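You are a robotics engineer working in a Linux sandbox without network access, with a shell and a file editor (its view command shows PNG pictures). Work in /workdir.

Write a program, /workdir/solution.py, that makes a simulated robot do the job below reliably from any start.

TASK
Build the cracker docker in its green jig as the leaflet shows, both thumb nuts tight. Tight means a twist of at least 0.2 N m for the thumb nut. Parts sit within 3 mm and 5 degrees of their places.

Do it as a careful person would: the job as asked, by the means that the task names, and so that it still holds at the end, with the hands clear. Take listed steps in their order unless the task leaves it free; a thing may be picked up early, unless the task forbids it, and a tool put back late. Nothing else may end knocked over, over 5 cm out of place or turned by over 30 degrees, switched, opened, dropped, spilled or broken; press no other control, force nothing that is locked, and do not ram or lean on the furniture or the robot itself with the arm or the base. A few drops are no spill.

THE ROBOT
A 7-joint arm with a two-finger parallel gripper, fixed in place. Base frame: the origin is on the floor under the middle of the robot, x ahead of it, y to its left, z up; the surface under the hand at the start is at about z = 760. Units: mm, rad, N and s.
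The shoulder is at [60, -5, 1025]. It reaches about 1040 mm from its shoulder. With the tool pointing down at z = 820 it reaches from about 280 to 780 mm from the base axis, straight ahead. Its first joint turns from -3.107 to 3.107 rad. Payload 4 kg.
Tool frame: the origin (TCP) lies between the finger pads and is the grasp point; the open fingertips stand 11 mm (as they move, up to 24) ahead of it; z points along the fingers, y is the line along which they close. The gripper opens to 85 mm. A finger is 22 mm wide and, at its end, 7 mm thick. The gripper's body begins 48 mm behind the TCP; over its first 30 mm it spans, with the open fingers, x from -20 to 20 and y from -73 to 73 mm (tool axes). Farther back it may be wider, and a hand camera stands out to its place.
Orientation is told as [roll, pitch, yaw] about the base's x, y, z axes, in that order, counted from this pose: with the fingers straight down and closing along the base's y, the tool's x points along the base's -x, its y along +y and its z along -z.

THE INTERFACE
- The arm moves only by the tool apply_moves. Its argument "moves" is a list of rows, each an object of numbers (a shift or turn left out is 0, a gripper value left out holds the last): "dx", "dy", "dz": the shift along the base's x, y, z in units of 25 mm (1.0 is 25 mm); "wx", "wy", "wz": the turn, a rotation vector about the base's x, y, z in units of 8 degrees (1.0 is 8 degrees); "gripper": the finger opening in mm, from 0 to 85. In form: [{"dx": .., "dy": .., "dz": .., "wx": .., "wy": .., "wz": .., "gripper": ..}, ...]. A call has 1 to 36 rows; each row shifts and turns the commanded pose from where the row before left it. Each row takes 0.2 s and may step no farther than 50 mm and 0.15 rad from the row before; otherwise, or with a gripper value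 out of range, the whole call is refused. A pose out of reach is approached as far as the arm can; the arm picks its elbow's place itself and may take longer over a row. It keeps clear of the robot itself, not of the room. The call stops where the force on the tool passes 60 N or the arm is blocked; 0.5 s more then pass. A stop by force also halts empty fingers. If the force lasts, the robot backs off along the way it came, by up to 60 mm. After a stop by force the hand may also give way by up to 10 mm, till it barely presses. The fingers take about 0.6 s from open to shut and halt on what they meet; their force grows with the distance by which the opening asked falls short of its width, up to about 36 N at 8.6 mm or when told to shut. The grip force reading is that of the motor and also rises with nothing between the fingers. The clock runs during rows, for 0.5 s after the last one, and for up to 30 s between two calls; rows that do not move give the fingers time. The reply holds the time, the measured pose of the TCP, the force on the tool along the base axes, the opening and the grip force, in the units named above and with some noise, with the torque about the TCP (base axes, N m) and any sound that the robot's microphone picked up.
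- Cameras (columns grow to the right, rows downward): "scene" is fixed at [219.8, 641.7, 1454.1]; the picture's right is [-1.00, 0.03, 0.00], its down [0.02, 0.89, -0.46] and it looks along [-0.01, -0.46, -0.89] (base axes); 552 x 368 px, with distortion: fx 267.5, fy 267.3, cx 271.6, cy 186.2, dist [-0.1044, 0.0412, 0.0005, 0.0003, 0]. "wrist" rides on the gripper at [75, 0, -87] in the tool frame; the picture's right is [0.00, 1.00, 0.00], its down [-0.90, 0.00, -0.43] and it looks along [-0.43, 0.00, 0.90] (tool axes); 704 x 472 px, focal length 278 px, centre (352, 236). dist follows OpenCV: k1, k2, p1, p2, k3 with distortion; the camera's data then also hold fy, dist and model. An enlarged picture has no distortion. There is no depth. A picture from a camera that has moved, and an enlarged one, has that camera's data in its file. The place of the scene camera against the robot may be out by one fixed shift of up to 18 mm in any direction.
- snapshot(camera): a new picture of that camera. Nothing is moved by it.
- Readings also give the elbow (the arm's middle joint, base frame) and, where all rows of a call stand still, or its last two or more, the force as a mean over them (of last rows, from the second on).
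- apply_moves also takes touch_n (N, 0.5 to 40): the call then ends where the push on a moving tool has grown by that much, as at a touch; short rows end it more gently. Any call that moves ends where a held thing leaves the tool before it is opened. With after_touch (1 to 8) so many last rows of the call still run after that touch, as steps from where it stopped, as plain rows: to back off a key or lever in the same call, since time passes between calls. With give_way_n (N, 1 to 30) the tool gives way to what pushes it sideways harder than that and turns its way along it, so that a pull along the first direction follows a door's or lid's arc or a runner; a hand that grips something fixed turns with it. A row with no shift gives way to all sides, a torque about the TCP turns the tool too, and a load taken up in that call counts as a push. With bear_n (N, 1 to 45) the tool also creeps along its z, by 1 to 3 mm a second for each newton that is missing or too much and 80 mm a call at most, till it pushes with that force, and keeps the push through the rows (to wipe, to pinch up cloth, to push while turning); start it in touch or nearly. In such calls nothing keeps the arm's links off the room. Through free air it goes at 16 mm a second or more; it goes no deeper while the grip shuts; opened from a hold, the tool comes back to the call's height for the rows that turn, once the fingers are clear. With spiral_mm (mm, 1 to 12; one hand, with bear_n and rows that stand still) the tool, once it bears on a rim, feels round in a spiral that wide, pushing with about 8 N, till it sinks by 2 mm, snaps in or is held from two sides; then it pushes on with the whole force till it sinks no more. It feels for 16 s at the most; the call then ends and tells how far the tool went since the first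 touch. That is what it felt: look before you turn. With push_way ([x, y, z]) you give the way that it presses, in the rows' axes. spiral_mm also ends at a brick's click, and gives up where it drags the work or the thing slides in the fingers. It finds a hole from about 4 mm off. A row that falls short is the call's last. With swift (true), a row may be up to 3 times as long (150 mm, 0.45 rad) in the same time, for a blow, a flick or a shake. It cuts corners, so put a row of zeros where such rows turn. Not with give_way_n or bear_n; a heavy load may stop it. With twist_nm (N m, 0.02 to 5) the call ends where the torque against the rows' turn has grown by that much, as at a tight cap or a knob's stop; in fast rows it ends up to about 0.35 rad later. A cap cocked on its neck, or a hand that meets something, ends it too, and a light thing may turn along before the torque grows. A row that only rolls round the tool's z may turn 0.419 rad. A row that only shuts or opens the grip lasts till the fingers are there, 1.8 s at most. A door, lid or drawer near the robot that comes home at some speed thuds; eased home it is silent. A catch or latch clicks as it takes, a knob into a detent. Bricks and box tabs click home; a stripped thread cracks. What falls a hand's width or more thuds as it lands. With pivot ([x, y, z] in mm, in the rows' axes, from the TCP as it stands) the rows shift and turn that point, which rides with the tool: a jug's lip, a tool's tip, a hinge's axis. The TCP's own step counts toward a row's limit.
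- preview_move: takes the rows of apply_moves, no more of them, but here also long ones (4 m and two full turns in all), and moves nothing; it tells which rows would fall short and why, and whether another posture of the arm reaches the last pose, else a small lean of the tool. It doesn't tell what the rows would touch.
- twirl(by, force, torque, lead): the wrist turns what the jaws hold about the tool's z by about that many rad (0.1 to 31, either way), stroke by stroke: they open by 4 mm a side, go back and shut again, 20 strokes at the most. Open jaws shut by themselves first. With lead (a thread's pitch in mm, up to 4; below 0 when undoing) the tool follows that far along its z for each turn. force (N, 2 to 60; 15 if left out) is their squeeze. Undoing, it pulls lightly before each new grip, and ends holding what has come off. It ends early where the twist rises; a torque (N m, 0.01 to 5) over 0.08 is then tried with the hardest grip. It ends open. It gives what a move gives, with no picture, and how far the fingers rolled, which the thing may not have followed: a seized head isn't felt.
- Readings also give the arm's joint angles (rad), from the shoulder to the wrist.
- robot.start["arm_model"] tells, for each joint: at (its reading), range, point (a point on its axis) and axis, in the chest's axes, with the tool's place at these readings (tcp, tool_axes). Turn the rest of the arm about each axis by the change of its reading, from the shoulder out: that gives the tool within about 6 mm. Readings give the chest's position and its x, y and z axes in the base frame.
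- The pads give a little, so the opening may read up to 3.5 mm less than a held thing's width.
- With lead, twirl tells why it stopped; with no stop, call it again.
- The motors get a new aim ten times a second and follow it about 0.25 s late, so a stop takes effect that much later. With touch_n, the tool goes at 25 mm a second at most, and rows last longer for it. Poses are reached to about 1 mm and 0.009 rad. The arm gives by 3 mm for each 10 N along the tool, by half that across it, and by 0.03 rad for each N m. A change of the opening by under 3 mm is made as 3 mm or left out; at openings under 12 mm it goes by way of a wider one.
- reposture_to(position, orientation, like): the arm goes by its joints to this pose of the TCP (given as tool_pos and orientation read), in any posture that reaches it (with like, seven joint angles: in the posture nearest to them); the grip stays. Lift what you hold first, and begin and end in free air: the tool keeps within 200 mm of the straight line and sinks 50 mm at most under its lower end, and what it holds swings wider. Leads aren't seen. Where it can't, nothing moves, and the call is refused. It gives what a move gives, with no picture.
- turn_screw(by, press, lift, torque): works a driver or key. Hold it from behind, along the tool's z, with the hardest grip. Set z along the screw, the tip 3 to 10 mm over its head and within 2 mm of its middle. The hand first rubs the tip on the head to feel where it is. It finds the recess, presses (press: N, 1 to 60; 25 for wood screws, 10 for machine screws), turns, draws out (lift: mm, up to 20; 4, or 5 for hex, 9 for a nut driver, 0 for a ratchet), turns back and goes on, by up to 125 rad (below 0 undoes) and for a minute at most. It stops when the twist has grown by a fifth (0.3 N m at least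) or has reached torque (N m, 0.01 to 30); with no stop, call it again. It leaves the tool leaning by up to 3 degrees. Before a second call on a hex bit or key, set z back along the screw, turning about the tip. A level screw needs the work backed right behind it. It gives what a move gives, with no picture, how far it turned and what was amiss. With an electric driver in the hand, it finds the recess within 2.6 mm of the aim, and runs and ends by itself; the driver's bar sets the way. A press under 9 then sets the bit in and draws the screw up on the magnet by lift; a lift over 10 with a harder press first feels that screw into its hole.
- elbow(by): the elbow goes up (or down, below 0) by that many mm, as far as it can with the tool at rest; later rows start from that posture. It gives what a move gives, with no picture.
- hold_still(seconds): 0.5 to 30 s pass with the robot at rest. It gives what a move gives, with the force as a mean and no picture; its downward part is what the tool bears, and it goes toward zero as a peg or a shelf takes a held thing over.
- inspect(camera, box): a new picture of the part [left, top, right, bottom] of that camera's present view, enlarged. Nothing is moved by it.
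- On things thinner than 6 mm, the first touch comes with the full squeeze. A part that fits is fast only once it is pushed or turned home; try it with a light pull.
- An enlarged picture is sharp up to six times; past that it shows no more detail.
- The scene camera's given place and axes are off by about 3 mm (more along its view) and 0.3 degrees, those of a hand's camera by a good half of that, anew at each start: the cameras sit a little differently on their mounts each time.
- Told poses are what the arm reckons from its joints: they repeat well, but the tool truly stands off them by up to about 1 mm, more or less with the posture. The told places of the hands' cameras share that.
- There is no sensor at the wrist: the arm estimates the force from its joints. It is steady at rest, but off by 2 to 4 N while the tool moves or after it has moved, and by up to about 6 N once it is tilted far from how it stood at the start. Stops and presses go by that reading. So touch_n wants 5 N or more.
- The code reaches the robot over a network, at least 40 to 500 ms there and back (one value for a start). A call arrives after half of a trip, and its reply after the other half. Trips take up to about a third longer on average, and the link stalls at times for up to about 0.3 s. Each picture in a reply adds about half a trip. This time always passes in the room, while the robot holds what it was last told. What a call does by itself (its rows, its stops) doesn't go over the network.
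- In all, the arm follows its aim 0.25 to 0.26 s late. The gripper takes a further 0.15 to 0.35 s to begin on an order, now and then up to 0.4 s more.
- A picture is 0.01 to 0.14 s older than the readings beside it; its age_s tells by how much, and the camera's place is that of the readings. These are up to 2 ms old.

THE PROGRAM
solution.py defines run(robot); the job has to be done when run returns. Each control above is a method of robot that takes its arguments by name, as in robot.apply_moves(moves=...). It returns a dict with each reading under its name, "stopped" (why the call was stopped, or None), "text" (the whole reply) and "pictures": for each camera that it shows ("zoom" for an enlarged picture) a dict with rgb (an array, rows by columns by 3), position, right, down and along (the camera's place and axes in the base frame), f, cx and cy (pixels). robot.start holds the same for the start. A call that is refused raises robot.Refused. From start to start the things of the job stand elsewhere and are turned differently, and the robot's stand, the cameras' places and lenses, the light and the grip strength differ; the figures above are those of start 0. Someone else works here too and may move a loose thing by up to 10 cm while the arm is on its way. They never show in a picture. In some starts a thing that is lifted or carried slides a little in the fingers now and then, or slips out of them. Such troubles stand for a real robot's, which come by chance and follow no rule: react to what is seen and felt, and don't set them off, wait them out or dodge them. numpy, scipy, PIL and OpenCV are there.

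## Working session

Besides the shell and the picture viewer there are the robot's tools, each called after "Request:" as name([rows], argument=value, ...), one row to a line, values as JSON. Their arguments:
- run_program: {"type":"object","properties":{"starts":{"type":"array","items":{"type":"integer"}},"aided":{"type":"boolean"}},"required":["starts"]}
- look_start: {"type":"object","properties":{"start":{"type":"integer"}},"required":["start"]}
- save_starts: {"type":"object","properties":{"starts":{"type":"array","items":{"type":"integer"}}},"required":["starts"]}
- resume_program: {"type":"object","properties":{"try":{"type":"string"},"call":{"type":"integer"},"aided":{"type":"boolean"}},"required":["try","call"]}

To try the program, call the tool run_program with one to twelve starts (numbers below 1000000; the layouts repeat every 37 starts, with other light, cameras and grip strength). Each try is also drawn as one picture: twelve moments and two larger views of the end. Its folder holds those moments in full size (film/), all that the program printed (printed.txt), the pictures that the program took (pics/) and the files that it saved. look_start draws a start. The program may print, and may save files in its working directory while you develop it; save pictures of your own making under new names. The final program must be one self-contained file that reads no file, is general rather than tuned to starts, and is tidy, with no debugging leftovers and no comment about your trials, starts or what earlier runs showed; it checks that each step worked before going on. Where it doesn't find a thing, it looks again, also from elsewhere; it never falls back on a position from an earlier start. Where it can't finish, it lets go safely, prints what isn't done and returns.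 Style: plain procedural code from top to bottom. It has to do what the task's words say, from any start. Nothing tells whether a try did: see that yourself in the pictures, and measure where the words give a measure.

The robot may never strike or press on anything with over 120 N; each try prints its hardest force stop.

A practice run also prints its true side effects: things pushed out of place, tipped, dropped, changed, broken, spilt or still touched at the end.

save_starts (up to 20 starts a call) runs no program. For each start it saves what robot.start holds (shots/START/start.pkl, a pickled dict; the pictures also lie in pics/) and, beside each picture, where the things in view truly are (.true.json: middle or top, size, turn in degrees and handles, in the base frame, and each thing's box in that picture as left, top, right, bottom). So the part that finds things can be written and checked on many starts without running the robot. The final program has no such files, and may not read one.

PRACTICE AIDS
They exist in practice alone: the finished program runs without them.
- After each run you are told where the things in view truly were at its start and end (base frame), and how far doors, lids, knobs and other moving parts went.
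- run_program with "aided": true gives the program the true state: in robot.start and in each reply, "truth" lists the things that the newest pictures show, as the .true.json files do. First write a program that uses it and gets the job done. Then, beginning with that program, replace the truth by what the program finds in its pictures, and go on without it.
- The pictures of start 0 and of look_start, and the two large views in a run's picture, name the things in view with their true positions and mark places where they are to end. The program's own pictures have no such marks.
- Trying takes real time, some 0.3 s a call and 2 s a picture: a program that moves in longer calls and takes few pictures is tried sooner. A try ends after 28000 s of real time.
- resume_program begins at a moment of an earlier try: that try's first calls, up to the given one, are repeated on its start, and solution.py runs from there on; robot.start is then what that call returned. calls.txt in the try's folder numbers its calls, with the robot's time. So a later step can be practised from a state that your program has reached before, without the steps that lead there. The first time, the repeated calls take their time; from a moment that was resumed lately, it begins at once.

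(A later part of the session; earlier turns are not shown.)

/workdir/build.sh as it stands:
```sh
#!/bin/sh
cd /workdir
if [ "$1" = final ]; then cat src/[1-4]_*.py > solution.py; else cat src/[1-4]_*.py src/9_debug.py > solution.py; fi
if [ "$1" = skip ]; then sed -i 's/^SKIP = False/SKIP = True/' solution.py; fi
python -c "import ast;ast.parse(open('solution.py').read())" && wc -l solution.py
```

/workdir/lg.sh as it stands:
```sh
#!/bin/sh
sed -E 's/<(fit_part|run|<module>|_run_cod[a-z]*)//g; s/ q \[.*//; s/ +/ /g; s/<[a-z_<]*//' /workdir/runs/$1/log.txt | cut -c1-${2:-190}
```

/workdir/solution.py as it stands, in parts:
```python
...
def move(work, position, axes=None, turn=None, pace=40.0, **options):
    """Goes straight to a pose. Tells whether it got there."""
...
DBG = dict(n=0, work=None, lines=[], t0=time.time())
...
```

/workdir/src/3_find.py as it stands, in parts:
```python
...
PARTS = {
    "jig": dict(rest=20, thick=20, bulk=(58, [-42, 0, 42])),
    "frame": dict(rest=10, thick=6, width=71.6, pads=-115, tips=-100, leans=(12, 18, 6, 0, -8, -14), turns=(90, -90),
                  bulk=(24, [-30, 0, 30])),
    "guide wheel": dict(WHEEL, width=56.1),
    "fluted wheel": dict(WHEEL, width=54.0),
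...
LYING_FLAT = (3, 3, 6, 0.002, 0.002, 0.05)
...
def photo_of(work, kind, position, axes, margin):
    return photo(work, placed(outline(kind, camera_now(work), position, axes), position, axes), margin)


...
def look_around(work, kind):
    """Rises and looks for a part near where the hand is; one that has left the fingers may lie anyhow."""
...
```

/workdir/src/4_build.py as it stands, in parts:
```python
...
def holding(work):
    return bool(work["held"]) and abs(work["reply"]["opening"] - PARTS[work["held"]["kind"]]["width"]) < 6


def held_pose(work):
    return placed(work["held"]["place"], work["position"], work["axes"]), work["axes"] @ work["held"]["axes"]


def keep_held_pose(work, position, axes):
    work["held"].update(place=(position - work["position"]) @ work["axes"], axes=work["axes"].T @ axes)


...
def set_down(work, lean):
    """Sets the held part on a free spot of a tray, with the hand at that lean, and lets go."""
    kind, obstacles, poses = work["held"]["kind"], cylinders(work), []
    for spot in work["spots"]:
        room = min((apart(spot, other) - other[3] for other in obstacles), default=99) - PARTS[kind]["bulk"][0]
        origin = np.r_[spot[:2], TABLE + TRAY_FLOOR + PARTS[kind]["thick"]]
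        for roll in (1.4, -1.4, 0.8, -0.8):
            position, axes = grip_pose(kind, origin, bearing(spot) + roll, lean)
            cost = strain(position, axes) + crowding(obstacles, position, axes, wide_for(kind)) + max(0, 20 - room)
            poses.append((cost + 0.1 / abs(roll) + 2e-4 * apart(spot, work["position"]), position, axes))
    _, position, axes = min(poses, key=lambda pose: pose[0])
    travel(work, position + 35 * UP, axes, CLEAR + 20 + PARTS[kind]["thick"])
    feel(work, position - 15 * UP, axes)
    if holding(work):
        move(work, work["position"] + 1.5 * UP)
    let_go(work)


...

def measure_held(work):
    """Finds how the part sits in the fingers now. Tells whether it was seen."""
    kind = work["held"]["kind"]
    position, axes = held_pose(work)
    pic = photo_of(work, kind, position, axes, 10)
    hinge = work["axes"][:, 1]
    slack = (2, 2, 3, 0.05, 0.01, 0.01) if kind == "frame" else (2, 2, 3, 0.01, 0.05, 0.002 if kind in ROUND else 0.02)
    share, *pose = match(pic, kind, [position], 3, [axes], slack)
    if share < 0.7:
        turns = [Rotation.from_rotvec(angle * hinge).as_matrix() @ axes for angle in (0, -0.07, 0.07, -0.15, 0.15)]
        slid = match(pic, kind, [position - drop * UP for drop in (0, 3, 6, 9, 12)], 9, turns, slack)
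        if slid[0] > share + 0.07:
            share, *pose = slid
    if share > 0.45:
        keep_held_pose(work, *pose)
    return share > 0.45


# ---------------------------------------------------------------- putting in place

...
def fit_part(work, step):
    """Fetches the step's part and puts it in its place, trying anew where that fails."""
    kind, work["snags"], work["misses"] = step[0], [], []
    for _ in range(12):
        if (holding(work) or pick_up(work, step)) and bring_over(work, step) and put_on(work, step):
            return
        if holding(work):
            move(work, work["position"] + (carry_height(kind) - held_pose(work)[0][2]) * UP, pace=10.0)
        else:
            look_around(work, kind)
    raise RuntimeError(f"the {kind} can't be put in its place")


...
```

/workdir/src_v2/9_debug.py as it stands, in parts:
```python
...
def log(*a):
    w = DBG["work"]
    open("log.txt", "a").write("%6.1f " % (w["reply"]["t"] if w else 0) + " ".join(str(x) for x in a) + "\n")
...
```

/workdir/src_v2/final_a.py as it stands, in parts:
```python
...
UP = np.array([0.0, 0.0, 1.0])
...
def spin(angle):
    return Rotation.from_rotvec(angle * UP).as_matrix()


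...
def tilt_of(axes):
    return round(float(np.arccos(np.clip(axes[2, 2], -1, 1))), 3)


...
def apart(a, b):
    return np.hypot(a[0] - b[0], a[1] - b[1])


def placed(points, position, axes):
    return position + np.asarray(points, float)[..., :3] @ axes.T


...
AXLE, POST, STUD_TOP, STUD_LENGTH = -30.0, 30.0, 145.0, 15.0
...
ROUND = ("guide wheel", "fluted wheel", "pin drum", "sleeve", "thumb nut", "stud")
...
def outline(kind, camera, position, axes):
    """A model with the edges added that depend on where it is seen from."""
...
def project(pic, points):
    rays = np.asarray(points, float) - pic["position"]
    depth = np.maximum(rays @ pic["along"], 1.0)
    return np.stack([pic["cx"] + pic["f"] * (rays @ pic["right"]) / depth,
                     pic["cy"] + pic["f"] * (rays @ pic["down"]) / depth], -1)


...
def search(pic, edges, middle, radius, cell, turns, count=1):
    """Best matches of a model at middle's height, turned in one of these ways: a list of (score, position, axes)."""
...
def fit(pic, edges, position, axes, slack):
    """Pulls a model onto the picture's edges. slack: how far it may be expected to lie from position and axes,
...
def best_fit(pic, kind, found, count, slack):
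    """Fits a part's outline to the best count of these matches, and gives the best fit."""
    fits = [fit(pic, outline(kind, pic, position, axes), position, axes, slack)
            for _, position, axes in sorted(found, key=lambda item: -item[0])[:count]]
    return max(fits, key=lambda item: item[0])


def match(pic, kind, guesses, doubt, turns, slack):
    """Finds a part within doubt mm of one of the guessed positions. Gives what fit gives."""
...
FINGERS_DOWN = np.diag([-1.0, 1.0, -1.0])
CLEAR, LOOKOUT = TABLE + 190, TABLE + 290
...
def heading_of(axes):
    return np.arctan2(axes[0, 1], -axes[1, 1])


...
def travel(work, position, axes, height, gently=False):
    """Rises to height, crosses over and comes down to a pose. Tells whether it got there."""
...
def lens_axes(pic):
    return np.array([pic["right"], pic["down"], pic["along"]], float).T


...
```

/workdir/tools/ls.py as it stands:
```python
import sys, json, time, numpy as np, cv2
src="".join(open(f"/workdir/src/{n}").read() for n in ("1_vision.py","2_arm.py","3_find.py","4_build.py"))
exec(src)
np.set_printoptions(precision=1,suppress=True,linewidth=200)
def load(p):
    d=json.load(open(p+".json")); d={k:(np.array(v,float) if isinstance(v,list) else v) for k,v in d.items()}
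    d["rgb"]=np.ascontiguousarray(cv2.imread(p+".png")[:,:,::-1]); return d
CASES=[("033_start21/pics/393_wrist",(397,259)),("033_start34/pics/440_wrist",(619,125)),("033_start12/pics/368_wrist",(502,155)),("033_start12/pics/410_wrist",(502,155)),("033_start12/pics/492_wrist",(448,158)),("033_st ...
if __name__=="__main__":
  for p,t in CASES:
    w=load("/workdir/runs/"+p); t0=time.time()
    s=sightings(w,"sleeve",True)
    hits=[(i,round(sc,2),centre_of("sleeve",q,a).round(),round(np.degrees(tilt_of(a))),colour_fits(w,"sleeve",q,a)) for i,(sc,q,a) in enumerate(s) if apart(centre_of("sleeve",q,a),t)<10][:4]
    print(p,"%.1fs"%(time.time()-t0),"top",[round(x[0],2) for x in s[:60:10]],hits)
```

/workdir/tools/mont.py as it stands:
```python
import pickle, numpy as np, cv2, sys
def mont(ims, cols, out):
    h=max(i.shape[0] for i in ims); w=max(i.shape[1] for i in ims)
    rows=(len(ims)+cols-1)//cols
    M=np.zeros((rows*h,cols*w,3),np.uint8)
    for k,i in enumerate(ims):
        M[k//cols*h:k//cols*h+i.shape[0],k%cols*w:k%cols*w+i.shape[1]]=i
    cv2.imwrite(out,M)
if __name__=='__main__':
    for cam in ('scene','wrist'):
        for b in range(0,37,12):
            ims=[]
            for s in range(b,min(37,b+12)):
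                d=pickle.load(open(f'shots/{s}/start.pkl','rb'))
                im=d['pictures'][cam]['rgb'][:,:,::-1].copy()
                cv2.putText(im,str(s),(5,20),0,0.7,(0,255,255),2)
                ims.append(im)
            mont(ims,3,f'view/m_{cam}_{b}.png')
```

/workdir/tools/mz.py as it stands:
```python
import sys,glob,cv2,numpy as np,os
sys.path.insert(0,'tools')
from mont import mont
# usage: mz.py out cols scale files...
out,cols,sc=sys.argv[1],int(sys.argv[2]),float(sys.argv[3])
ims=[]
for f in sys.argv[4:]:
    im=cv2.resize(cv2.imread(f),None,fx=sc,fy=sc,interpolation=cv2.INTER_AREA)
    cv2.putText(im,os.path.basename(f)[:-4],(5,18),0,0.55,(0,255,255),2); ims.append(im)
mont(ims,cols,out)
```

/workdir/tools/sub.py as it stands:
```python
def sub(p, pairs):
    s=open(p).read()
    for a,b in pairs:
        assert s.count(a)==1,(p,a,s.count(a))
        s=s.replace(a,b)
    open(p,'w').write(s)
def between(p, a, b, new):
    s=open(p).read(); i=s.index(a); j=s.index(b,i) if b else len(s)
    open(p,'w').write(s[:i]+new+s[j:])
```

```bash
cd /workdir; cat > tools/fr.py <<'EOF'
exec(open("/workdir/tools/ls.py").read().split('if __name__')[0])
P="/workdir/runs/035_start129/pics/"
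w0=load(P+"000_wrist"); A0=FINGERS_DOWN
import pickle
tool0=None
L=np.array([[0,1,0],[-0.9,0,-0.43],[-0.43,0,0.9]]).T; u,_,v=np.linalg.svd(L); L=u@v
for n in ("079","087","094","102","106","111","116","130"):
    pic=load(P+n+"_zoom"); A=lens_axes(pic)@L.T; p=pic["position"]-A@np.array([75,0,-87.])
    best=None
    for ang in np.arange(-0.7,0.71,0.07):
        ax=Rotation.from_rotvec(ang*A[:,1]).as_matrix()@spin(heading_of(A)-np.pi/2)
        pad=p+A@(0,0,5)
        for up in (100,108,115,122):
            r=match(pic,"frame",[pad-up*ax[:,2]],12,[ax],(3,3,4,.06,.01,.02))
            if best is None or r[0]>best[0]: best=r
    sh,q,ax=best
    print(n,"tool",p,"lean %.1f head %.1f"%(np.degrees(np.arcsin(A[2,0])),np.degrees(heading_of(A))),"share %.2f"%sh,"frame",q,"tilt %.1f"%np.degrees(tilt_of(ax)),ax[:,2]*100,"tcp in frame",(p-q)@ax)
EOF
time python tools/fr.py
```

```text
079 tool [593.5 264.  888. ] lean 12.3 head 44.9 share 0.64 frame [591.2 263.2 768.2] tilt 0.1 [  0.   -0.1 100. ] tcp in frame [  1.    2.2 119.8]
087 tool [304.4 341.8 959.3] lean 12.4 head 42.8 share 0.50 frame [308.7 338.9 832.4] tilt 0.1 [  0.1   0.1 100. ] tcp in frame [ -5.   -1.4 126.9]
094 tool [301.  338.8 959.5] lean 12.2 head 43.4 share 0.52 frame [291.6 325.8 833.1] tilt 8.2 [10.2 10.  99. ] tcp in frame [ -2.7  -2.5 127.4]
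102 tool [292.7 336.2 959. ] lean 21.1 head 43.3 share 0.52 frame [288.4 326.3 846.4] tilt 7.9 [ 9.8  9.6 99.1] tcp in frame [ -3.9  -5.6 112.9]
106 tool [292.7 336.2 959. ] lean 21.1 head 43.3 share 0.50 frame [287.4 326.9 842. ] tilt 12.1 [14.9 14.7 97.8] tcp in frame [ -2.5 -14.4 116.6]
111 tool [292.7 335.9 958.5] lean 21.2 head 43.4 share 0.50 frame [288.1 325.5 838.1] tilt 4.0 [ 5.   4.9 99.8] tcp in frame [ -4.2   2.  120.8]
116 tool [293.1 335.8 958.3] lean 21.2 head 43.4 share 0.52 frame [289.4 326.  846.2] tilt 8.0 [10.   9.6 99. ] tcp in frame [ -4.4  -6.2 112.3]
130 tool [292.6 335.6 959.1] lean 21.2 head 43.4 share 0.50 frame [287.8 326.2 841. ] tilt 8.3 [10.3 10.  99. ] tcp in frame [ -3.3  -7.1 118.3]
real	0m29.933s
user	0m26.820s
sys	0m3.802s
```

```bash
cd /workdir; cat > tools/fr.py <<'EOF'
exec(open("/workdir/tools/ls.py").read().split('if __name__')[0])
P="/workdir/runs/035_start129/pics/"
L=np.array([[0,1,0],[-0.9,0,-0.43],[-0.43,0,0.9]]).T; u,_,v=np.linalg.svd(L); L=u@v
ims=[]
for n in ("079","087","094","102","111","130"):
    pic=load(P+n+"_zoom"); A=lens_axes(pic)@L.T; p=pic["position"]-A@np.array([75,0,-87.])
    ax0=spin(heading_of(A)-np.pi/2)
    s,S,axs=match(pic,"studs",[p+h*UP for h in np.arange(8,34,1.5)],14,[ax0],(3,3,3,.001,.02,.03))
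    best=None
    for ang in np.arange(-0.4,0.41,0.02):
        ax=Rotation.from_rotvec(ang*A[:,1]).as_matrix()@axs
        q=S-STUD_TOP*ax[:,2]
        r=fit(pic,outline("frame",pic,q,ax),q,ax,(3,3,4,.06,.02,.02))
        if best is None or r[0]>best[0]: best=r
    sh,q,ax=best
    print(n,"tool",p,"lean %.1f"%(np.degrees(np.arcsin(A[2,0]))),"studs %.2f"%s,S,"share %.2f"%sh,"frame",q,"tilt",ax[:,2]@ax0*57.3,"tcp in frame",(p-q)@ax)
    im=np.ascontiguousarray(pic["rgb"][:,:,::-1])
    for u_,v_ in project(pic,placed(outline("frame",pic,q,ax),q,ax))-.5: cv2.circle(im,(int(u_*8),int(v_*8)),8,(255,0,255),-1,cv2.LINE_AA,3)
    cv2.imwrite(f"/workdir/view/f{n}.png",im)
EOF
time python tools/fr.py; python tools/mz.py view/a.png 3 0.72 view/f079.png view/f087.png view/f094.png view/f102.png view/f111.png view/f130.png
```

```text
079 tool [593.5 264.  888. ] lean 12.3 studs 0.84 [592.3 263.4 915.7] share 0.83 frame [591.8 263.4 770.6] tilt [ 0.2  0.1 57.3] tcp in frame [  0.4   1.4 117.4]
087 tool [304.4 341.8 959.3] lean 12.4 studs 0.52 [318.3 345.  967.4] share 0.49 frame [308.4 336.6 822.8] tilt [ 0.2  5.  57.1] tcp in frame [ -7.1 -11.4 136. ]
094 tool [301.  338.8 959.5] lean 12.2 studs 0.49 [307.5 350.3 991.8] share 0.48 frame [289.5 334.3 848.9] tilt [ 0.2  9.6 56.5] tcp in frame [  4.3  -7.2 111.1]
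102 tool [292.7 336.2 959. ] lean 21.1 studs 0.56 [303.6 338.3 974.4] share 0.49 frame [291.8 327.4 830.4] tilt [ 0.1  6.3 56.9] tcp in frame [ -6.   -7.5 128.6]
111 tool [292.7 335.9 958.5] lean 21.2 studs 0.51 [294.6 347.6 968.8] share 0.49 frame [282.7 334.3 824.8] tilt [-0.6  7.  56.9] tcp in frame [  7.1  -8.1 133.6]
130 tool [292.6 335.6 959.1] lean 21.2 studs 0.52 [305.6 337.3 967.7] share 0.48 frame [289.1 321.1 824.8] tilt [-0.2  9.1 56.6] tcp in frame [ -7.7  -9.  134.6]
real	0m7.826s
user	0m7.134s
sys	0m1.027s
```

View /workdir/view/a.png

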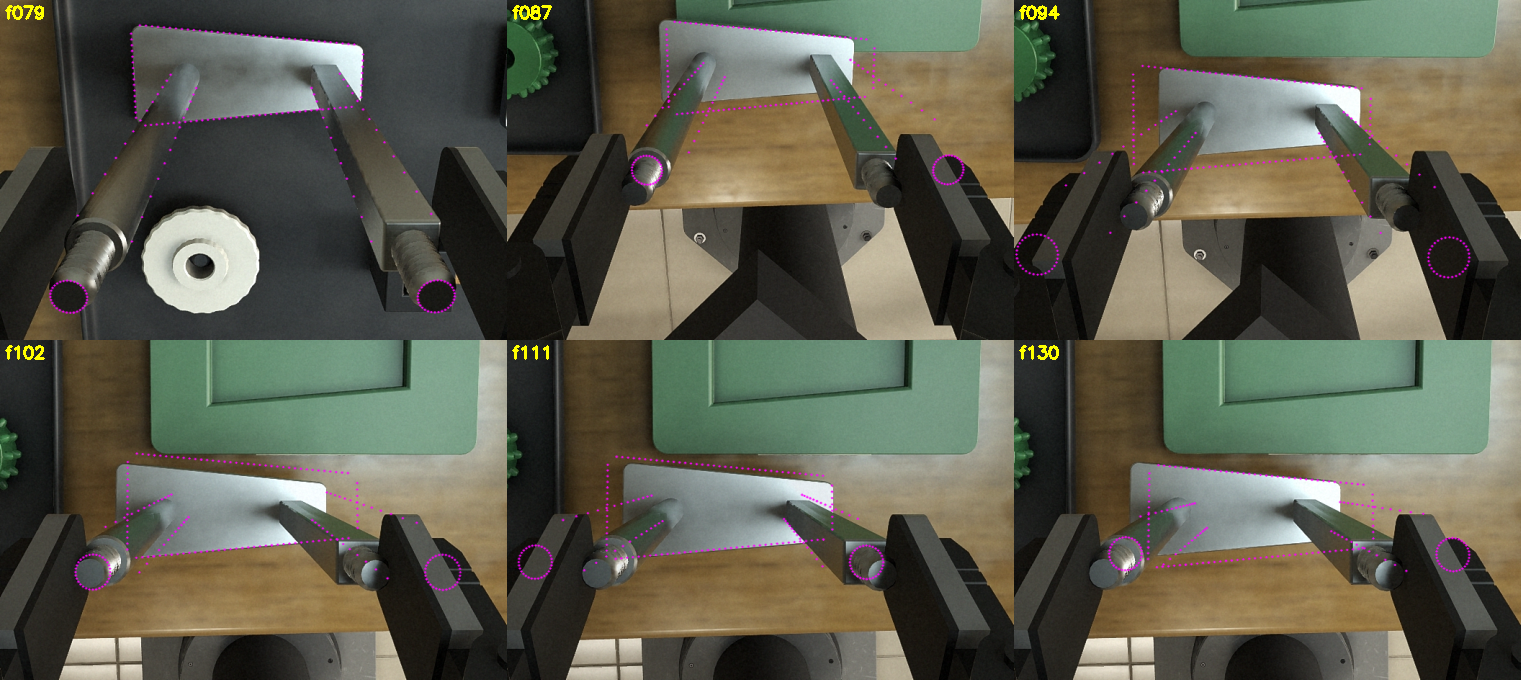

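```bash
cd /workdir; sed -i 's/np.arange(8,34,1.5)/np.arange(-15,34,1.5)/' tools/fr.py; python tools/fr.py; python tools/mz.py view/a.png 3 0.72 view/f087.png view/f094.png view/f102.png; sed -n 60,72p runs/035_start129/calls.txt | tr '\n' ';'
```

```text
079 tool [593.5 264.  888. ] lean 12.3 studs 0.84 [592.3 263.4 915.7] share 0.84 frame [591.8 263.4 770.6] tilt [ 0.1  0.1 57.3] tcp in frame [  0.4   1.4 117.4]
087 tool [304.4 341.8 959.3] lean 12.4 studs 0.83 [303.3 341.  951.6] share 0.83 frame [302.4 340.9 806.6] tilt [ 0.2  0.3 57.3] tcp in frame [  0.2   1.4 152.8]
094 tool [301.  338.8 959.5] lean 12.2 studs 0.77 [300.6 338.6 954.8] share 0.81 frame [285.3 326.7 811.2] tilt [ 0.8  7.6 56.8] tcp in frame [ -0.1  -0.3 149.6]
102 tool [292.7 336.2 959. ] lean 21.1 studs 0.78 [294.2 338.1 953.8] share 0.63 frame [281.5 327.2 809.8] tilt [ 0.4  6.6 56.9] tcp in frame [  0.2  -3.  149.9]
111 tool [292.7 335.9 958.5] lean 21.2 studs 0.76 [294.3 337.6 953.2] share 0.73 frame [282.2 328.2 809.1] tilt [ 0.6  6.1 57. ] tcp in frame [ -0.   -3.  149.9]
130 tool [292.6 335.6 959.1] lean 21.2 studs 0.77 [294.1 337.3 953.9] share 0.75 frame [281.4 329.2 809.7] tilt [ 1.2  5.9 57. ] tcp in frame [  0.   -2.9 149.9]
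60 87.5 s apply_moves;61 87.9 s inspect;62 90.4 s apply_moves;63 93.4 s apply_moves;64 93.8 s inspect;65 96.4 s apply_moves;66 99.2 s apply_moves;67 101.4 s apply_moves;68 104.9 s apply_moves;69 105.4 s inspect;70 106.0 s inspect;71 109.4 s apply_moves;72 112.0 s apply_moves;
```

View /workdir/view/a.png

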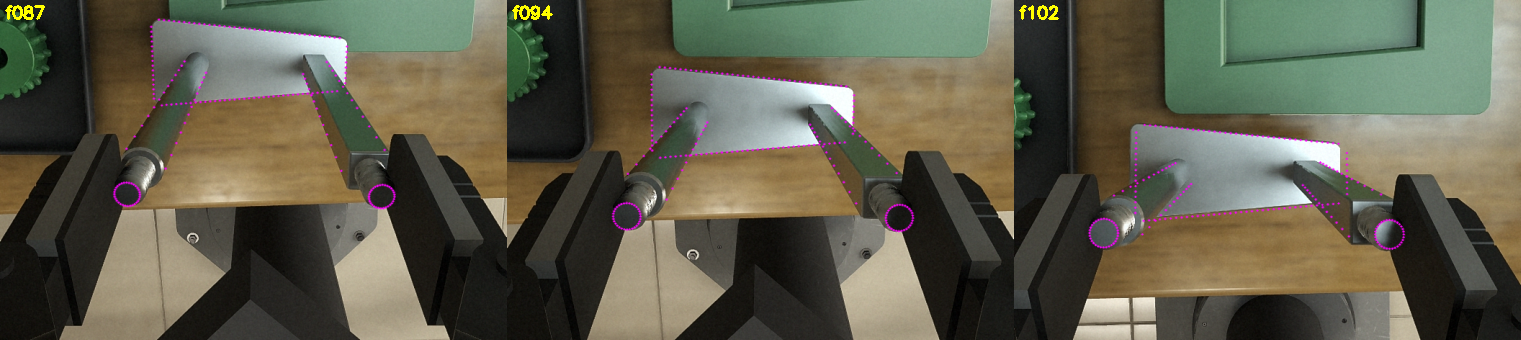

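```bash
cd /workdir; for k in frame "guide wheel" "fluted wheel" "pin drum" sleeve handle "cheek plate" "thumb nut"; do echo -n "$k: "; grep -h "measure_held.* $k [01]" runs/0{28,31,33,34}_*/log.txt | sed -E "s/.* $k ([01]\.[0-9]+) .*/\1/" | sort -n | head -14 | tr '\n' ' '; echo; done
python - <<'EOF'
import sys; sys.path.insert(0,"/workdir/tools")
from sub import *
between("/workdir/src/4_build.py","def measure_held","# ---------------------------------------------------------------- putting in place",'''def match_slid(work, pic, slack):
    """Finds the held part where it may have slid down or swung about the pads. Gives what fit gives."""
    kind, (position, axes) = work["held"]["kind"], held_pose(work)
    angles = np.arange(-0.21, 0.22, 0.02) if kind == "frame" else (0, -0.07, 0.07, -0.15, 0.15)
    turns = [Rotation.from_rotvec(angle * work["axes"][:, 1]).as_matrix() @ axes for angle in angles]
    if kind != "frame":
        return match(pic, kind, [position - drop * UP for drop in (0, 3, 6, 9, 12)], 9, turns, slack)
    tops = [work["position"] + rise * axes[:, 2] for rise in np.arange(-18, 34, 1.5)]
    top = match(pic, "studs", tops, 12, [axes], LYING_FLAT)[1]
    return best_fit(pic, kind, [(0, top - STUD_TOP * turn[:, 2], turn) for turn in turns], len(turns), slack)


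def measure_held(work):
    """Finds how the part sits in the fingers now. Tells whether it was seen."""
    kind, (position, axes) = work["held"]["kind"], held_pose(work)
    pic = photo_of(work, kind, position, axes, 10)
    slack = (2, 2, 3, 0.05, 0.01, 0.01) if kind == "frame" else (2, 2, 3, 0.01, 0.05, 0.002 if kind in ROUND else 0.02)
    share, *pose = match(pic, kind, [position], 3, [axes], slack)
    if share < 0.7:
        slid = match_slid(work, pic, slack)
        if slid[0] > share + 0.07:
            share, *pose = slid
    seen = share > (0.6 if kind == "frame" else 0.45)
    if seen:
        keep_held_pose(work, *pose)
    return seen


''')
sub("/workdir/src/4_build.py",[
("travel(work, position + 35 * UP, axes, CLEAR + 20 + PARTS","travel(work, position + 50 * UP, axes, CLEAR + 20 + PARTS"),
('''    """Fetches the step's part and puts it in its place, trying anew where that fails."""''',
 '''    """Fetches the step's part and puts it in its place. It tries anew where that fails, in the end with a new grip."""'''),
('''    for _ in range(12):
        if (holding(work)''','''    for attempt in range(12):
        if (holding(work)'''),
('''pace=10.0)
        else:
            look_around(work, kind)''','''pace=10.0)
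        if holding(work) and attempt % 3 == 2:
            set_down(work, work["held"]["lean"])
        if not holding(work):
            look_around(work, kind)'''),
])
EOF
cat > tools/fr2.py <<'EOF'
exec(open("/workdir/tools/ls.py").read().split('if __name__')[0])
P="/workdir/runs/035_start129/pics/"
L=np.array([[0,1,0],[-0.9,0,-0.43],[-0.43,0,0.9]]).T; u,_,v=np.linalg.svd(L); L=u@v
for n in ("079","087","094","102","106","111","116","130"):
    pic=load(P+n+"_zoom"); A=lens_axes(pic)@L.T; p=pic["position"]-A@np.array([75,0,-87.])
    ax0=spin(heading_of(A)-np.pi/2); work=dict(position=p,axes=A,held=dict(kind="frame")); keep_held_pose(work,p-ax0@(0,1.4,117.4),ax0)
    t0=time.time(); sh,q,ax=match_slid(work,pic,(2,2,3,.05,.01,.01))
    print(n,"share %.2f"%sh,"frame",q,"tilt",ax[:,2]@ax0*57.3,"tcp in frame",(p-q)@ax,"%.1fs"%(time.time()-t0))
EOF
python tools/fr2.py
```

```text
frame: 0.49 0.57 0.64 0.65 0.65 0.66 0.66 0.67 0.67 0.69 0.74 0.74 0.74 0.74 
guide wheel: 0.76 0.77 0.79 0.79 0.81 0.81 0.81 0.82 0.82 0.82 0.82 0.82 0.82 0.82 
fluted wheel: 0.65 0.66 0.66 0.66 0.67 0.67 0.67 0.67 0.67 0.67 0.67 0.67 0.67 0.68 
pin drum: 0.37 0.75 0.76 0.77 0.77 0.78 0.78 0.78 0.78 0.78 0.78 0.79 0.79 0.79 
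sleeve: 0.37 0.70 0.73 0.75 0.76 0.76 0.77 0.78 0.78 0.78 0.79 0.79 0.80 0.80 
handle: 0.78 0.78 0.79 0.79 0.80 0.80 0.80 0.81 0.81 0.81 0.82 0.82 0.82 0.83 
cheek plate: 0.86 0.87 0.88 0.89 0.90 0.90 0.91 0.91 0.91 0.92 0.92 0.92 0.93 0.93 
thumb nut: 0.67 0.68 0.68 0.70 0.70 0.70 0.70 0.70 0.71 0.71 0.71 0.71 0.71 0.71 
079 share 0.84 frame [591.8 263.4 770.6] tilt [ 0.1  0.1 57.3] tcp in frame [  0.4   1.4 117.4] 1.6s
087 share 0.82 frame [302.5 340.9 806.6] tilt [ 0.2  0.2 57.3] tcp in frame [  0.2   1.4 152.8] 1.5s
094 share 0.78 frame [285.3 326.7 811.2] tilt [ 0.8  7.6 56.8] tcp in frame [ -0.   -0.3 149.6] 1.5s
102 share 0.61 frame [282.4 327.9 809.7] tilt [ 0.3  6.2 57. ] tcp in frame [  0.2  -2.9 149.9] 1.5s
106 share 0.67 frame [281.8 327.1 809.8] tilt [ 0.2  6.6 56.9] tcp in frame [  0.2  -3.  149.8] 1.5s
111 share 0.69 frame [281.9 327.5 809.2] tilt [ 0.5  6.3 56.9] tcp in frame [  0.   -3.  149.9] 1.5s
116 share 0.67 frame [282.3 327.2 809. ] tilt [ 0.3  6.4 56.9] tcp in frame [  0.2  -3.  149.9] 1.5s
130 share 0.68 frame [282.2 327.  809.8] tilt [ 0.3  6.3 57. ] tcp in frame [  0.2  -2.9 149.9] 1.5s
```

```bash
cd /workdir; grep -H "measure_held.* frame [01]" runs/0{28,31,33,34}_*/log.txt | sed -E 's/ +/ /g; s/<[a-z_<]*//' | awk '$6<0.72' | cut -c1-150; cat > tools/fr3.py <<'EOF'
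exec(open("/workdir/tools/ls.py").read().split('if __name__')[0])
import glob,re,os
L=np.array([[0,1,0],[-0.9,0,-0.43],[-0.43,0,0.9]]).T; u,_,v=np.linalg.svd(L); L=u@v
for f in sorted(glob.glob("/workdir/runs/0[23][8134]_*/log.txt")):
    for l in open(f):
        m=re.search(r"measure_held\S* frame (\d\.\d+) \[(.*?)\]",l)
        if m and float(m[1])<0.72:
            q0=np.array(m[2].split(),float); d=os.path.dirname(f); c=[]
            for j in sorted(glob.glob(d+"/pics/*_zoom.json"))[:90]:
                pj=json.load(open(j)); A=lens_axes(pj)@L.T; p=np.array(pj["position"])-A@np.array([75,0,-87.])
                if apart(p,q0)<12 and 100<p[2]-q0[2]<150: c.append((j,A,p))
            if len(c)<2: continue
            j,A,p=c[1]; pic=load(j[:-5]); res=[]
            for s in (1,-1):
                ax0=spin(heading_of(A)-s*np.pi/2); work=dict(position=p,axes=A,held=dict(kind="frame")); keep_held_pose(work,p-ax0@(0,0,117.4),ax0)
                res.append(match_slid(work,pic,(2,2,3,.05,.01,.01)))
            sh,q,ax=max(res,key=lambda r:r[0])
            print(d[-12:],m[1],"-> %.2f"%sh,"tilt %.1f"%np.degrees(tilt_of(ax)),"tcp in frame",(p-q)@ax, "vs logged",q-q0)
            break
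EOF
python tools/fr3.py
```

```text
runs/028_start72/log.txt: 85.9 m043 measure_held frame 0.65 [383.3 396.2 840.3] d [ 0.1 1.5 -0.6] rot [-0. 0. -0.2]
runs/028_start72/log.txt: 85.9 m044 measure_held frame 0.64 [383.1 395.4 838. ] d [-0. 0.7 -3. ] rot [-0.1 0.1 -0. ]
runs/031_start41/log.txt: 68.6 m043 measure_held frame 0.49 [375.7 348.7 841.6] d [1.5 1.3 0.4] rot [-0.2 0.1 0.1]
runs/031_start41/log.txt: 68.6 m044 measure_held frame 0.69 [373.6 347. 831.5] d [-0.6 -0.3 -9.6] rot [ 0.1 -0.1 0.1]
runs/031_start72/log.txt: 87.0 m043 measure_held frame 0.67 [381.2 394.7 839.5] d [-0.6 0.6 -0.6] rot [ 0.2 -0. -0.4]
runs/031_start72/log.txt: 87.0 m044 measure_held frame 0.67 [381.2 394.7 839.5] d [-0.6 0.6 -0.6] rot [ 0.2 -0. -0.4]
runs/033_start11/log.txt: 65.5 m041 measure_held frame 0.66 [440.4 338.7 839.7] d [ 0.8 -1.3 -0.8] rot [ 0.2 -0. -0.1]
runs/033_start11/log.txt: 65.5 m042 measure_held frame 0.66 [440. 338.4 838. ] d [ 0.4 -1.6 -2.5] rot [-0.2 -0. -0. ]
runs/033_start12/log.txt: 78.6 m046 measure_held frame 0.57 [409.4 259.7 841.1] d [ 1. 1. -0.2] rot [-0. -0. 0.1]
runs/033_start12/log.txt: 78.6 m047 measure_held frame 0.65 [409.8 258.6 838.6] d [ 1.4 -0. -2.6] rot [-0.2 -0.2 0.1]
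/028_start72 0.65 -> 0.81 tilt 0.0 tcp in frame [ -0.   -0.9 119.4] vs logged [-0.9 -0.1 -0.7]
/031_start41 0.49 -> 0.79 tilt 0.0 tcp in frame [ -0.3  -0.3 125.1] vs logged [ 0.  -2.2 -6.6]
/031_start72 0.67 -> 0.80 tilt 0.5 tcp in frame [ -0.1  -1.9 119.4] vs logged [-0.4  0.6  0.8]
/033_start11 0.66 -> 0.84 tilt 0.3 tcp in frame [ -1.    0.8 119.2] vs logged [ 1.1 -1.   0.8]
/033_start12 0.57 -> 0.76 tilt 0.9 tcp in frame [ -3.    1.7 119.1] vs logged [ 3.7  1.  -0.3]
```

```bash
cd /workdir; cat > src/6_force.py <<'EOF'


_reach_for, _take, _measure_held, _measure_site = reach_for, take, measure_held, measure_site
def mode(work):
    if "mode" not in DBG:
        x = work["site"]["position"]
        DBG["mode"] = int(np.argmin([apart(x, p) for p in ((366, 349), (509, 325), (433, 412), (419, 313))]))
        DBG["slide"] = [33, 22, 30, 0][DBG["mode"]]
        DBG["heldfail"] = [{1: 3, 11: 3, 14: 3}, {0: 3, 2: 3, 13: 3}, {10: 3, 3: 3}, {0: 3, 11: 3, 13: 3}][DBG["mode"]]
        DBG["sitefail"] = [{3: 2, 15: 1}, {12: 2, 1: 1}, {0: 2, 14: 2}, {9: 2, 13: 1}][DBG["mode"]]
        log("MODE", DBG["mode"])
def reach_for(work, plan):
    mode(work); ok = _reach_for(work, plan)
    if ok and plan["thing"]["kind"] == "frame" and DBG["slide"]:
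        move(work, work["position"] + DBG["slide"] * UP, pace=10.0)
    return ok
def take(work, plan):
    ok = _take(work, plan)
    if ok and plan["thing"]["kind"] == "frame" and DBG["slide"]:
        p, a = held_pose(work); keep_held_pose(work, p + DBG["slide"] * UP, a)
        move(work, work["position"] - DBG["slide"] * UP); log("SLID", DBG["slide"]); DBG["slide"] = 0
    return ok
def measure_held(work):
    if DBG["heldfail"].get(work["done"], 0):
        DBG["heldfail"][work["done"]] -= 1; log("FORCED held fail"); return False
    return _measure_held(work)
def measure_site(work, step):
    if DBG["sitefail"].get(work["done"], 0):
        DBG["sitefail"][work["done"]] -= 1; log("FORCED site fail"); return False
    return _measure_site(work, step)
EOF
./build.sh skip && cat src/6_force.py >> solution.py
```

```text
1322 solution.py
```

Request:
run_program(starts=[129,125,124,134], aided=true)

```text
start 129: the program ran to its end; ended at 1136 s after 521 calls; force stops 0; side effects: none; picture: runs/037_start129/film.png
truly, at the start (base frame, mm): docker jig middle [366.0, 349.0, 770.0], turned -47.0 degrees; docker frame middle [591.0, 266.0, 839.0], turned -45.0 degrees; guide wheel middle [37.0, 628.0, 778.0], turned -47.0 degrees; pin drum middle [93.0, 568.0, 774.0], turned -47.0 degrees; fluted wheel middle [148.0, 508.0, 778.0], turned -47.0 degrees; pin drum middle [204.0, 447.0, 774.0], turned -47.0 degrees; fluted wheel middle [169.0, 639.0, 778.0], turned -47.0 degrees; pin drum middle [114.0, 699.0, 774.0], turned -47.0 degrees; fluted wheel middle [515.0, 221.0, 778.0], turned -45.0 degrees; pin drum middle [225.0, 578.0, 774.0], turned -47.0 degrees; guide wheel middle [280.0, 518.0, 778.0], turned -47.0 degrees;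 spacer sleeve middle [452.0, 172.0, 789.0], turned -45.0 degrees; spacer sleeve middle [498.0, 126.0, 789.0], turned -45.0 degrees; docker handle middle [620.0, 117.0, 779.0], turned -45.0 degrees; cheek plate middle [704.0, 153.0, 776.0], turned -45.0 degrees; thumb nut middle [551.0, 73.0, 771.0], turned -45.0 degrees
truly, at the end (base frame, mm): docker jig middle [366.0, 349.0, 770.0], turned -47.0 degrees; docker frame middle [364.0, 352.0, 849.0], turned -47.0 degrees; guide wheel middle [346.0, 372.0, 785.0], turned 169.0 degrees; pin drum middle [345.0, 371.0, 859.0], turned -143.0 degrees; fluted wheel middle [346.0, 371.0, 844.0], turned -135.0 degrees; pin drum middle [345.0, 372.0, 889.0], turned 153.0 degrees; fluted wheel middle [345.0, 371.0, 814.0], turned -136.0 degrees; pin drum middle [345.0, 371.0, 800.0], turned -156.0 degrees; fluted wheel middle [345.0, 372.0, 874.0], turned 175.0 degrees; pin drum middle [346.0, 371.0, 829.0], turned -128.0 degrees; guide wheel middle [345.0, 371.0, 904.0], turned -121.0 degrees; spacer sleeve middle [386.0, 327.0, 805.0], turned 60.0 degrees; spacer sleeve middle [387.0, 328.0, 886.0], turned 71.0 degrees; docker handle middle [423.0, 289.0, 843.0], turned -47.0 degrees; cheek plate middle [364.0, 352.0, 914.0], turned -47.0 degrees; thumb nut middle [386.0, 328.0, 931.0], turned -49.0 degrees
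The docker is built and both thumb nuts are tight.

start 125: the program ran to its end; ended at 925 s after 514 calls; force stops 0; side effects: none; picture: runs/037_start125/film.png
truly, at the start (base frame, mm): docker jig middle [509.0, 325.0, 770.0], turned 33.0 degrees; docker frame middle [724.0, 269.0, 839.0], turned -45.0 degrees; guide wheel middle [205.0, 602.0, 778.0], turned -43.0 degrees; pin drum middle [265.0, 546.0, 774.0], turned -43.0 degrees; fluted wheel middle [325.0, 489.0, 778.0], turned -43.0 degrees; pin drum middle [384.0, 433.0, 774.0], turned -43.0 degrees; fluted wheel middle [336.0, 621.0, 778.0], turned -43.0 degrees; pin drum middle [277.0, 677.0, 774.0], turned -43.0 degrees; fluted wheel middle [648.0, 224.0, 778.0], turned -45.0 degrees; pin drum middle [396.0, 565.0, 774.0], turned -43.0 degrees; guide wheel middle [456.0, 509.0, 778.0], turned -43.0 degrees; spacer sleeve middle [585.0, 175.0, 789.0], turned -45.0 degrees; spacer sleeve middle [631.0, 129.0, 789.0], turned -45.0 degrees; docker handle middle [753.0, 120.0, 779.0], turned -45.0 degrees; cheek plate middle [837.0, 156.0, 776.0], turned -45.0 degrees; thumb nut middle [684.0, 76.0, 771.0], turned -45.0 degrees
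truly, at the end (base frame, mm): docker jig middle [509.0, 325.0, 770.0], turned 33.0 degrees; docker frame middle [506.0, 324.0, 849.0], turned 33.0 degrees; guide wheel middle [483.0, 309.0, 904.0], turned -66.0 degrees; pin drum middle [483.0, 309.0, 859.0], turned -139.0 degrees; fluted wheel middle [483.0, 309.0, 874.0], turned -57.0 degrees; pin drum middle [483.0, 310.0, 889.0], turned -43.0 degrees; fluted wheel middle [483.0, 309.0, 814.0], turned -95.0 degrees; pin drum middle [483.0, 309.0, 800.0], turned -34.0 degrees; fluted wheel middle [482.0, 309.0, 844.0], turned -114.0 degrees; pin drum middle [483.0, 309.0, 829.0], turned 9.0 degrees; guide wheel middle [483.0, 309.0, 785.0], turned -63.0 degrees; spacer sleeve middle [532.0, 343.0, 805.0], turned -49.0 degrees; spacer sleeve middle [533.0, 342.0, 886.0], turned -37.0 degrees; docker handle middle [577.0, 371.0, 843.0], turned 33.0 degrees; cheek plate middle [506.0, 324.0, 914.0], turned 33.0 degrees; thumb nut middle [533.0, 342.0, 931.0], turned -148.0 degrees
The docker is built and both thumb nuts are tight.

start 124: the program ran to its end; ended at 1007 s after 472 calls; force stops 0; side effects: none; picture: runs/037_start124/film.png
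truly, at the start (base frame, mm): docker jig middle [433.0, 412.0, 770.0], turned 143.0 degrees; docker frame middle [653.0, 340.0, 839.0], turned -45.0 degrees; guide wheel middle [77.0, 713.0, 778.0], turned -44.0 degrees; pin drum middle [136.0, 656.0, 774.0], turned -44.0 degrees; fluted wheel middle [195.0, 599.0, 778.0], turned -44.0 degrees; pin drum middle [254.0, 542.0, 774.0], turned -44.0 degrees; fluted wheel middle [209.0, 731.0, 778.0], turned -44.0 degrees; pin drum middle [150.0, 788.0, 774.0], turned -44.0 degrees; fluted wheel middle [578.0, 295.0, 778.0], turned -45.0 degrees; pin drum middle [268.0, 674.0, 774.0], turned -44.0 degrees; guide wheel middle [327.0, 617.0, 778.0], turned -44.0 degrees; spacer sleeve middle [514.0, 246.0, 789.0], turned -45.0 degrees; spacer sleeve middle [560.0, 200.0, 789.0], turned -45.0 degrees; docker handle middle [682.0, 190.0, 779.0], turned -45.0 degrees; cheek plate middle [766.0, 227.0, 776.0], turned -45.0 degrees; thumb nut middle [613.0, 147.0, 771.0], turned -45.0 degrees
truly, at the end (base frame, mm): docker jig middle [433.0, 412.0, 770.0], turned 143.0 degrees; docker frame middle [434.0, 410.0, 849.0], turned 143.0 degrees; guide wheel middle [456.0, 394.0, 785.0], turned -5.0 degrees; pin drum middle [455.0, 394.0, 859.0], turned -3.0 degrees; fluted wheel middle [456.0, 394.0, 844.0], turned -18.0 degrees; pin drum middle [456.0, 394.0, 889.0], turned 70.0 degrees; fluted wheel middle [456.0, 394.0, 814.0], turned 121.0 degrees; pin drum middle [456.0, 393.0, 800.0], turned 16.0 degrees; fluted wheel middle [456.0, 394.0, 874.0], turned 108.0 degrees; pin drum middle [456.0, 394.0, 829.0], turned 6.0 degrees; guide wheel middle [456.0, 394.0, 904.0], turned 53.0 degrees; spacer sleeve middle [408.0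, 430.0, 805.0], turned -110.0 degrees; spacer sleeve middle [408.0, 430.0, 886.0], turned -27.0 degrees; docker handle middle [365.0, 461.0, 843.0], turned 143.0 degrees; cheek plate middle [434.0, 410.0, 914.0], turned 143.0 degrees; thumb nut middle [456.0, 394.0, 931.0], turned -145.0 degrees
The docker is built and both thumb nuts are tight.

start 134: the program ran to its end; ended at 306 s after 352 calls; force stops 0; side effects: none; picture: runs/037_start134/film.png
truly, at the start (base frame, mm): docker jig middle [419.0, 313.0, 770.0], turned 168.0 degrees; docker frame middle [618.0, 234.0, 839.0], turned -45.0 degrees; guide wheel middle [70.0, 543.0, 778.0], turned -44.0 degrees; pin drum middle [129.0, 486.0, 774.0], turned -44.0 degrees; fluted wheel middle [188.0, 429.0, 778.0], turned -44.0 degrees; pin drum middle [246.0, 371.0, 774.0], turned -44.0 degrees; fluted wheel middle [202.0, 560.0, 778.0], turned -44.0 degrees; pin drum middle [143.0, 618.0, 774.0], turned -44.0 degrees; fluted wheel middle [542.0, 189.0, 778.0], turned -45.0 degrees; pin drum middle [260.0, 503.0, 774.0], turned -44.0 degrees; guide wheel middle [319.0, 446.0, 778.0], turned -44.0 degrees; spacer sleeve middle [479.0, 139.0, 789.0], turned -45.0 degrees; spacer sleeve middle [525.0, 94.0, 789.0], turned -45.0 degrees; docker handle middle [647.0, 84.0, 779.0], turned -45.0 degrees; cheek plate middle [731.0, 120.0, 776.0], turned -45.0 degrees; thumb nut middle [578.0, 41.0, 771.0], turned -45.0 degrees
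truly, at the end (base frame, mm): docker jig middle [419.0, 313.0, 770.0], turned 168.0 degrees; docker frame middle [613.0, 232.0, 844.0], turned 9.0 degrees; guide wheel middle [70.0, 543.0, 778.0], turned -44.0 degrees; pin drum middle [129.0, 486.0, 774.0], turned -44.0 degrees; fluted wheel middle [188.0, 429.0, 778.0], turned -44.0 degrees; pin drum middle [246.0, 371.0, 774.0], turned -44.0 degrees; fluted wheel middle [202.0, 560.0, 778.0], turned -44.0 degrees; pin drum middle [143.0, 618.0, 774.0], turned -44.0 degrees; fluted wheel middle [542.0, 189.0, 778.0], turned -45.0 degrees; pin drum middle [260.0, 503.0, 774.0], turned -44.0 degrees; guide wheel middle [319.0, 446.0, 778.0], turned -44.0 degrees; spacer sleeve middle [479.0, 139.0, 789.0], turned -45.0 degrees; spacer sleeve middle [525.0, 94.0, 789.0], turned -45.0 degrees; docker handle middle [647.0, 84.0, 779.0], turned -45.0 degrees; cheek plate middle [731.0, 121.0, 776.0], turned -45.0 degrees; thumb nut middle [578.0, 41.0, 771.0], turned -45.0 degrees
Not finished: no frame is to be seen. Parts not fitted: ['frame', 'guide wheel', 'pin drum', 'fluted wheel', 'pin drum', 'fluted wheel', 'pin drum', 'fluted wheel', 'pin drum', 'guide wheel', 'sleeve', 'handle', 'sleeve', 'cheek plate', 'thumb nut', 'thumb nut']
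```

```bash
cd /workdir; ./lg.sh 037_start134 170 | awk '/STEP 0 /{f=1} f' | head -24; for s in 129 125 124; do echo "== $s"; ./lg.sh 037_start$s 130 | grep "SLID\|FORCED\|measure_held frame\|measure_held studs\|match_slid\|set_down\|take False\| jig \|! " | sed -n '6,$p' | grep -v "FORCED held" | cut -c1-125 | head -28; done; python tools/mz.py view/a.png 3 0.72 $(ls runs/037_start134/m0[4-5]*.jpg | sed -n '7,15p')
```

```text
 47.8 STEP 0 ('frame', 0.0, 0) [620.9 230.4 770. ] tilt 0 lean 12 turn 90 side 1 heading 90 real 106
 47.8 MODE 3
 57.8 m041 examine frame 0.83 [619.9 230.8 769.8] d [-1. 0.3 -0.2] rot [ 0. 0.1 -0.1]
 62.6 m042 examine frame 0.82 [619.9 230.6 769.6] d [-0.1 -0.2 -0.4] rot [0. 0.1 0.1]
 64.4 grip 28.7 71.6
 67.0 take True op 71.6
 74.2 m043 measure_site jig 0.81 [419.7 313.1 779.9] d [ 0.6 0.5 -0.1] rot [-0. -0. -0.1]
 74.2 FORCED held fail
 74.2 bring_over False op 71.6
 77.9 m044 measure_site jig 0.82 [419.4 313.1 779.7] d [-0.2 0. -0.2] rot [-0. 0. -0.]
 77.9 FORCED held fail
 77.9 bring_over False op 71.6
 81.7 m045 measure_site jig 0.79 [419.4 313.1 779.7] d [-0. -0. 0.] rot [-0. 0. 0.]
 81.7 FORCED held fail
 81.7 bring_over False op 71.6
 97.0 ! ['stopped in row 11: TOUCH; the commanded pose now lies on the'] [621.2 229.5 896.9] op 71.6 F [-1.9, -0.2, -2.5]
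 104.2 set_down None op 84.0
 109.4 m046 examine frame 0.68 [623.5 233.2 770.4] d [-0.3 0.3 0.4] rot [-0. 0. 1.7]
 109.4 STEP 0 ('frame', 0.0, 0) [623.5 233.2 770. ] tilt 0 lean 12 turn 90 side 1 heading 90 real 203
 118.5 m047 examine frame 0.56 [623.6 232.9 770.9] d [ 0.1 -0.3 0.9] rot [-0. -0. -1.1]
 118.5 take False op 84.0
 125.7 m048 examine frame 0.69 [623.3 233.3 770.6] d [ 0.9 -0.2 0.6] rot [-0. -0. 1.6]
 125.7 STEP 0 ('frame', 0.0, 0) [623.3 233.3 770. ] tilt 0 lean 12 turn 90 side 1 heading 90 real 224
 134.7 m049 examine frame 0.56 [623.5 232.8 771.2] d [ 0.2 -0.5 1.2] rot [-0. -0. -0.9]
== 129
 107.5 m048 measure_site jig 0.90 [366.3 349. 779.4] d [ 0.2 -0.1 -0.6] rot [-0. 0. 0.2]
 107.5 m049 measure_held frame 0.46 [308. 344.5 840.8] d [4. 3.1 0. ] rot [ 0.2 -0.3 0.2]
 107.5 m050 match_slid studs 0.83 [305.2 342.6 953. ] d [ 0.9 1.2 12.6] rot [ 0. -0. 0.1]
 176.8 ! ['stopped in row 12: TOUCH; the commanded pose now lies on the'] [587.4 268.9 787. ] op 55.2 F [1.5, -0.4, -0.9]
 186.1 set_down None op 68.9
 318.9 FORCED site fail
 321.3 FORCED site fail
 350.4 m070 examine jig 0.77 [365.8 350.9 780.5] d [-1.4 0.4 0.5] rot [ 0. -0. 0.7]
 560.3 ! ['stopped in row 3: TOUCH; the commanded pose now lies on the '] [341.1 374.1 927.7] op 52.7 F [1.2, -0.4, 0.9]
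 658.9 ! ['stopped in row 3: TOUCH; the commanded pose now lies on the '] [341.1 373.9 926.6] op 53.5 F [1.9, -0.9, -0.2]
 777.0 ! ['stopped in row 13: TOUCH; the commanded pose now lies on the'] [202.1 445. 801.9] op 30.0 F [0.3, 0.5, 1.8]
 786.2 set_down None op 42.4
1004.0 ! ['stopped in row 13: TOUCH; the commanded pose now lies on the'] [450.2 168.9 792. ] op 26.9 F [1.3, 0.9, 0.6]
1013.3 set_down None op 37.6
1099.8 FORCED site fail
== 125
 68.6 m041 calibrate jig 0.96 [508.5 324.4 778.3] d [ 3.1 -4.6 6.3] rot [ 0. 0. -0.]
 93.2 SLID 22
 98.7 m044 measure_site jig 0.85 [508.3 326.7 779.8] d [-0.2 0.3 -0.2] rot [0. 0. 0.1]
 102.7 m045 measure_site jig 0.85 [508.3 326.7 779.9] d [-0.1 0. 0.1] rot [ 0. 0. -0.1]
 106.6 m046 measure_site jig 0.85 [508.3 326.8 780. ] d [-0. 0.1 0.1] rot [0. 0. 0.]
 118.2 ! ['stopped in row 9: TOUCH; the commanded pose now lies on the '] [723.3 270.7 909.8] op 71.6 F [-2.7, 2.1, -3.0]
 125.3 set_down None op 84.0
 152.8 m050 measure_site jig 0.85 [508.4 326.9 779.8] d [ 0.1 0. -0.2] rot [ 0. -0. 0.]
 152.8 m051 measure_held frame 0.65 [504.2 264.3 839.6] d [-0.1 0.8 -1.1] rot [ 0.1 0.1 -0.3]
 152.8 m052 match_slid studs 0.83 [504.8 264.5 986.4] d [-0.1 1.3 44.4] rot [ 0. -0. 0.1]
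 190.3 FORCED site fail
 256.5 ! ['stopped in row 14: TOUCH; the commanded pose now lies on the'] [721.6 264.3 789.8] op 48.1 F [-3.1, -0.6, -2.6]
 264.7 set_down None op 60.9
 334.0 m074 match_slid fluted wheel 0.74 [428.3 276.6 959.7] d [ 0.6 -0.3 0.1] rot [ 0. -3.4 0. ]
 416.6 m085 match_slid fluted wheel 0.67 [429.7 275.9 958.2] d [ 1.1 -0.7 -1.8] rot [-0. 3. -0.]
 496.4 m096 match_slid fluted wheel 0.73 [424.9 334.7 959.4] d [ 0.6 -0.2 -0. ] rot [-0. -1. -0.]
 504.1 ! ['stopped in row 3: TOUCH; the commanded pose now lies on the '] [476. 309. 927.2] op 52.7 F [-2.8, -1.3, -0.9]
 700.8 FORCED site fail
 702.6 FORCED site fail
 709.1 m122 examine jig 0.77 [510.3 327.2 778.3] d [ 3.2 -0.6 -1.7] rot [ 0. -0. 0.9]
 775.2 ! ['stopped in row 12: TOUCH; the commanded pose now lies on the'] [377. 437.7 789. ] op 37.2 F [-1.1, 1.2, 0.5]
 783.4 set_down None op 50.8
== 124
 103.7 FORCED site fail
 105.7 FORCED site fail
 107.8 m043 examine jig 0.85 [432.7 411.2 779.3] d [-0.1 -0.8 -0.7] rot [-0. -0. 0.6]
 112.0 m044 measure_site jig 0.87 [432.6 411.8 780. ] d [-0.1 0.4 0. ] rot [0. 0. 0.2]
 112.0 m045 measure_held frame 0.31 [369.3 393.3 841.5] d [-3.3 -1.6 0.3] rot [-0.5 0.1 -0.2]
 112.0 m046 match_slid studs 0.85 [373.1 394.6 955.7] d [ 0.8 0.9 15.5] rot [-0. -0. 0.]
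 273.9 ! ['stopped in row 12: TOUCH; the commanded pose now lies on the'] [658.7 330.6 786.1] op 53.9 F [-1.5, -1.2, 2.2]
 282.9 set_down None op 66.4
 660.7 ! ['stopped in row 13: TOUCH; the commanded pose now lies on the'] [255.8 542. 818.3] op 21.2 F [-0.9, -1.0, 0.5]
 669.5 set_down None op 33.1
 901.0 FORCED site fail
 903.1 FORCED site fail
 916.7 m127 examine jig 0.65 [431.6 412. 779.3] d [-0.2 1.4 -0.7] rot [-0. 0. 0.7]
```

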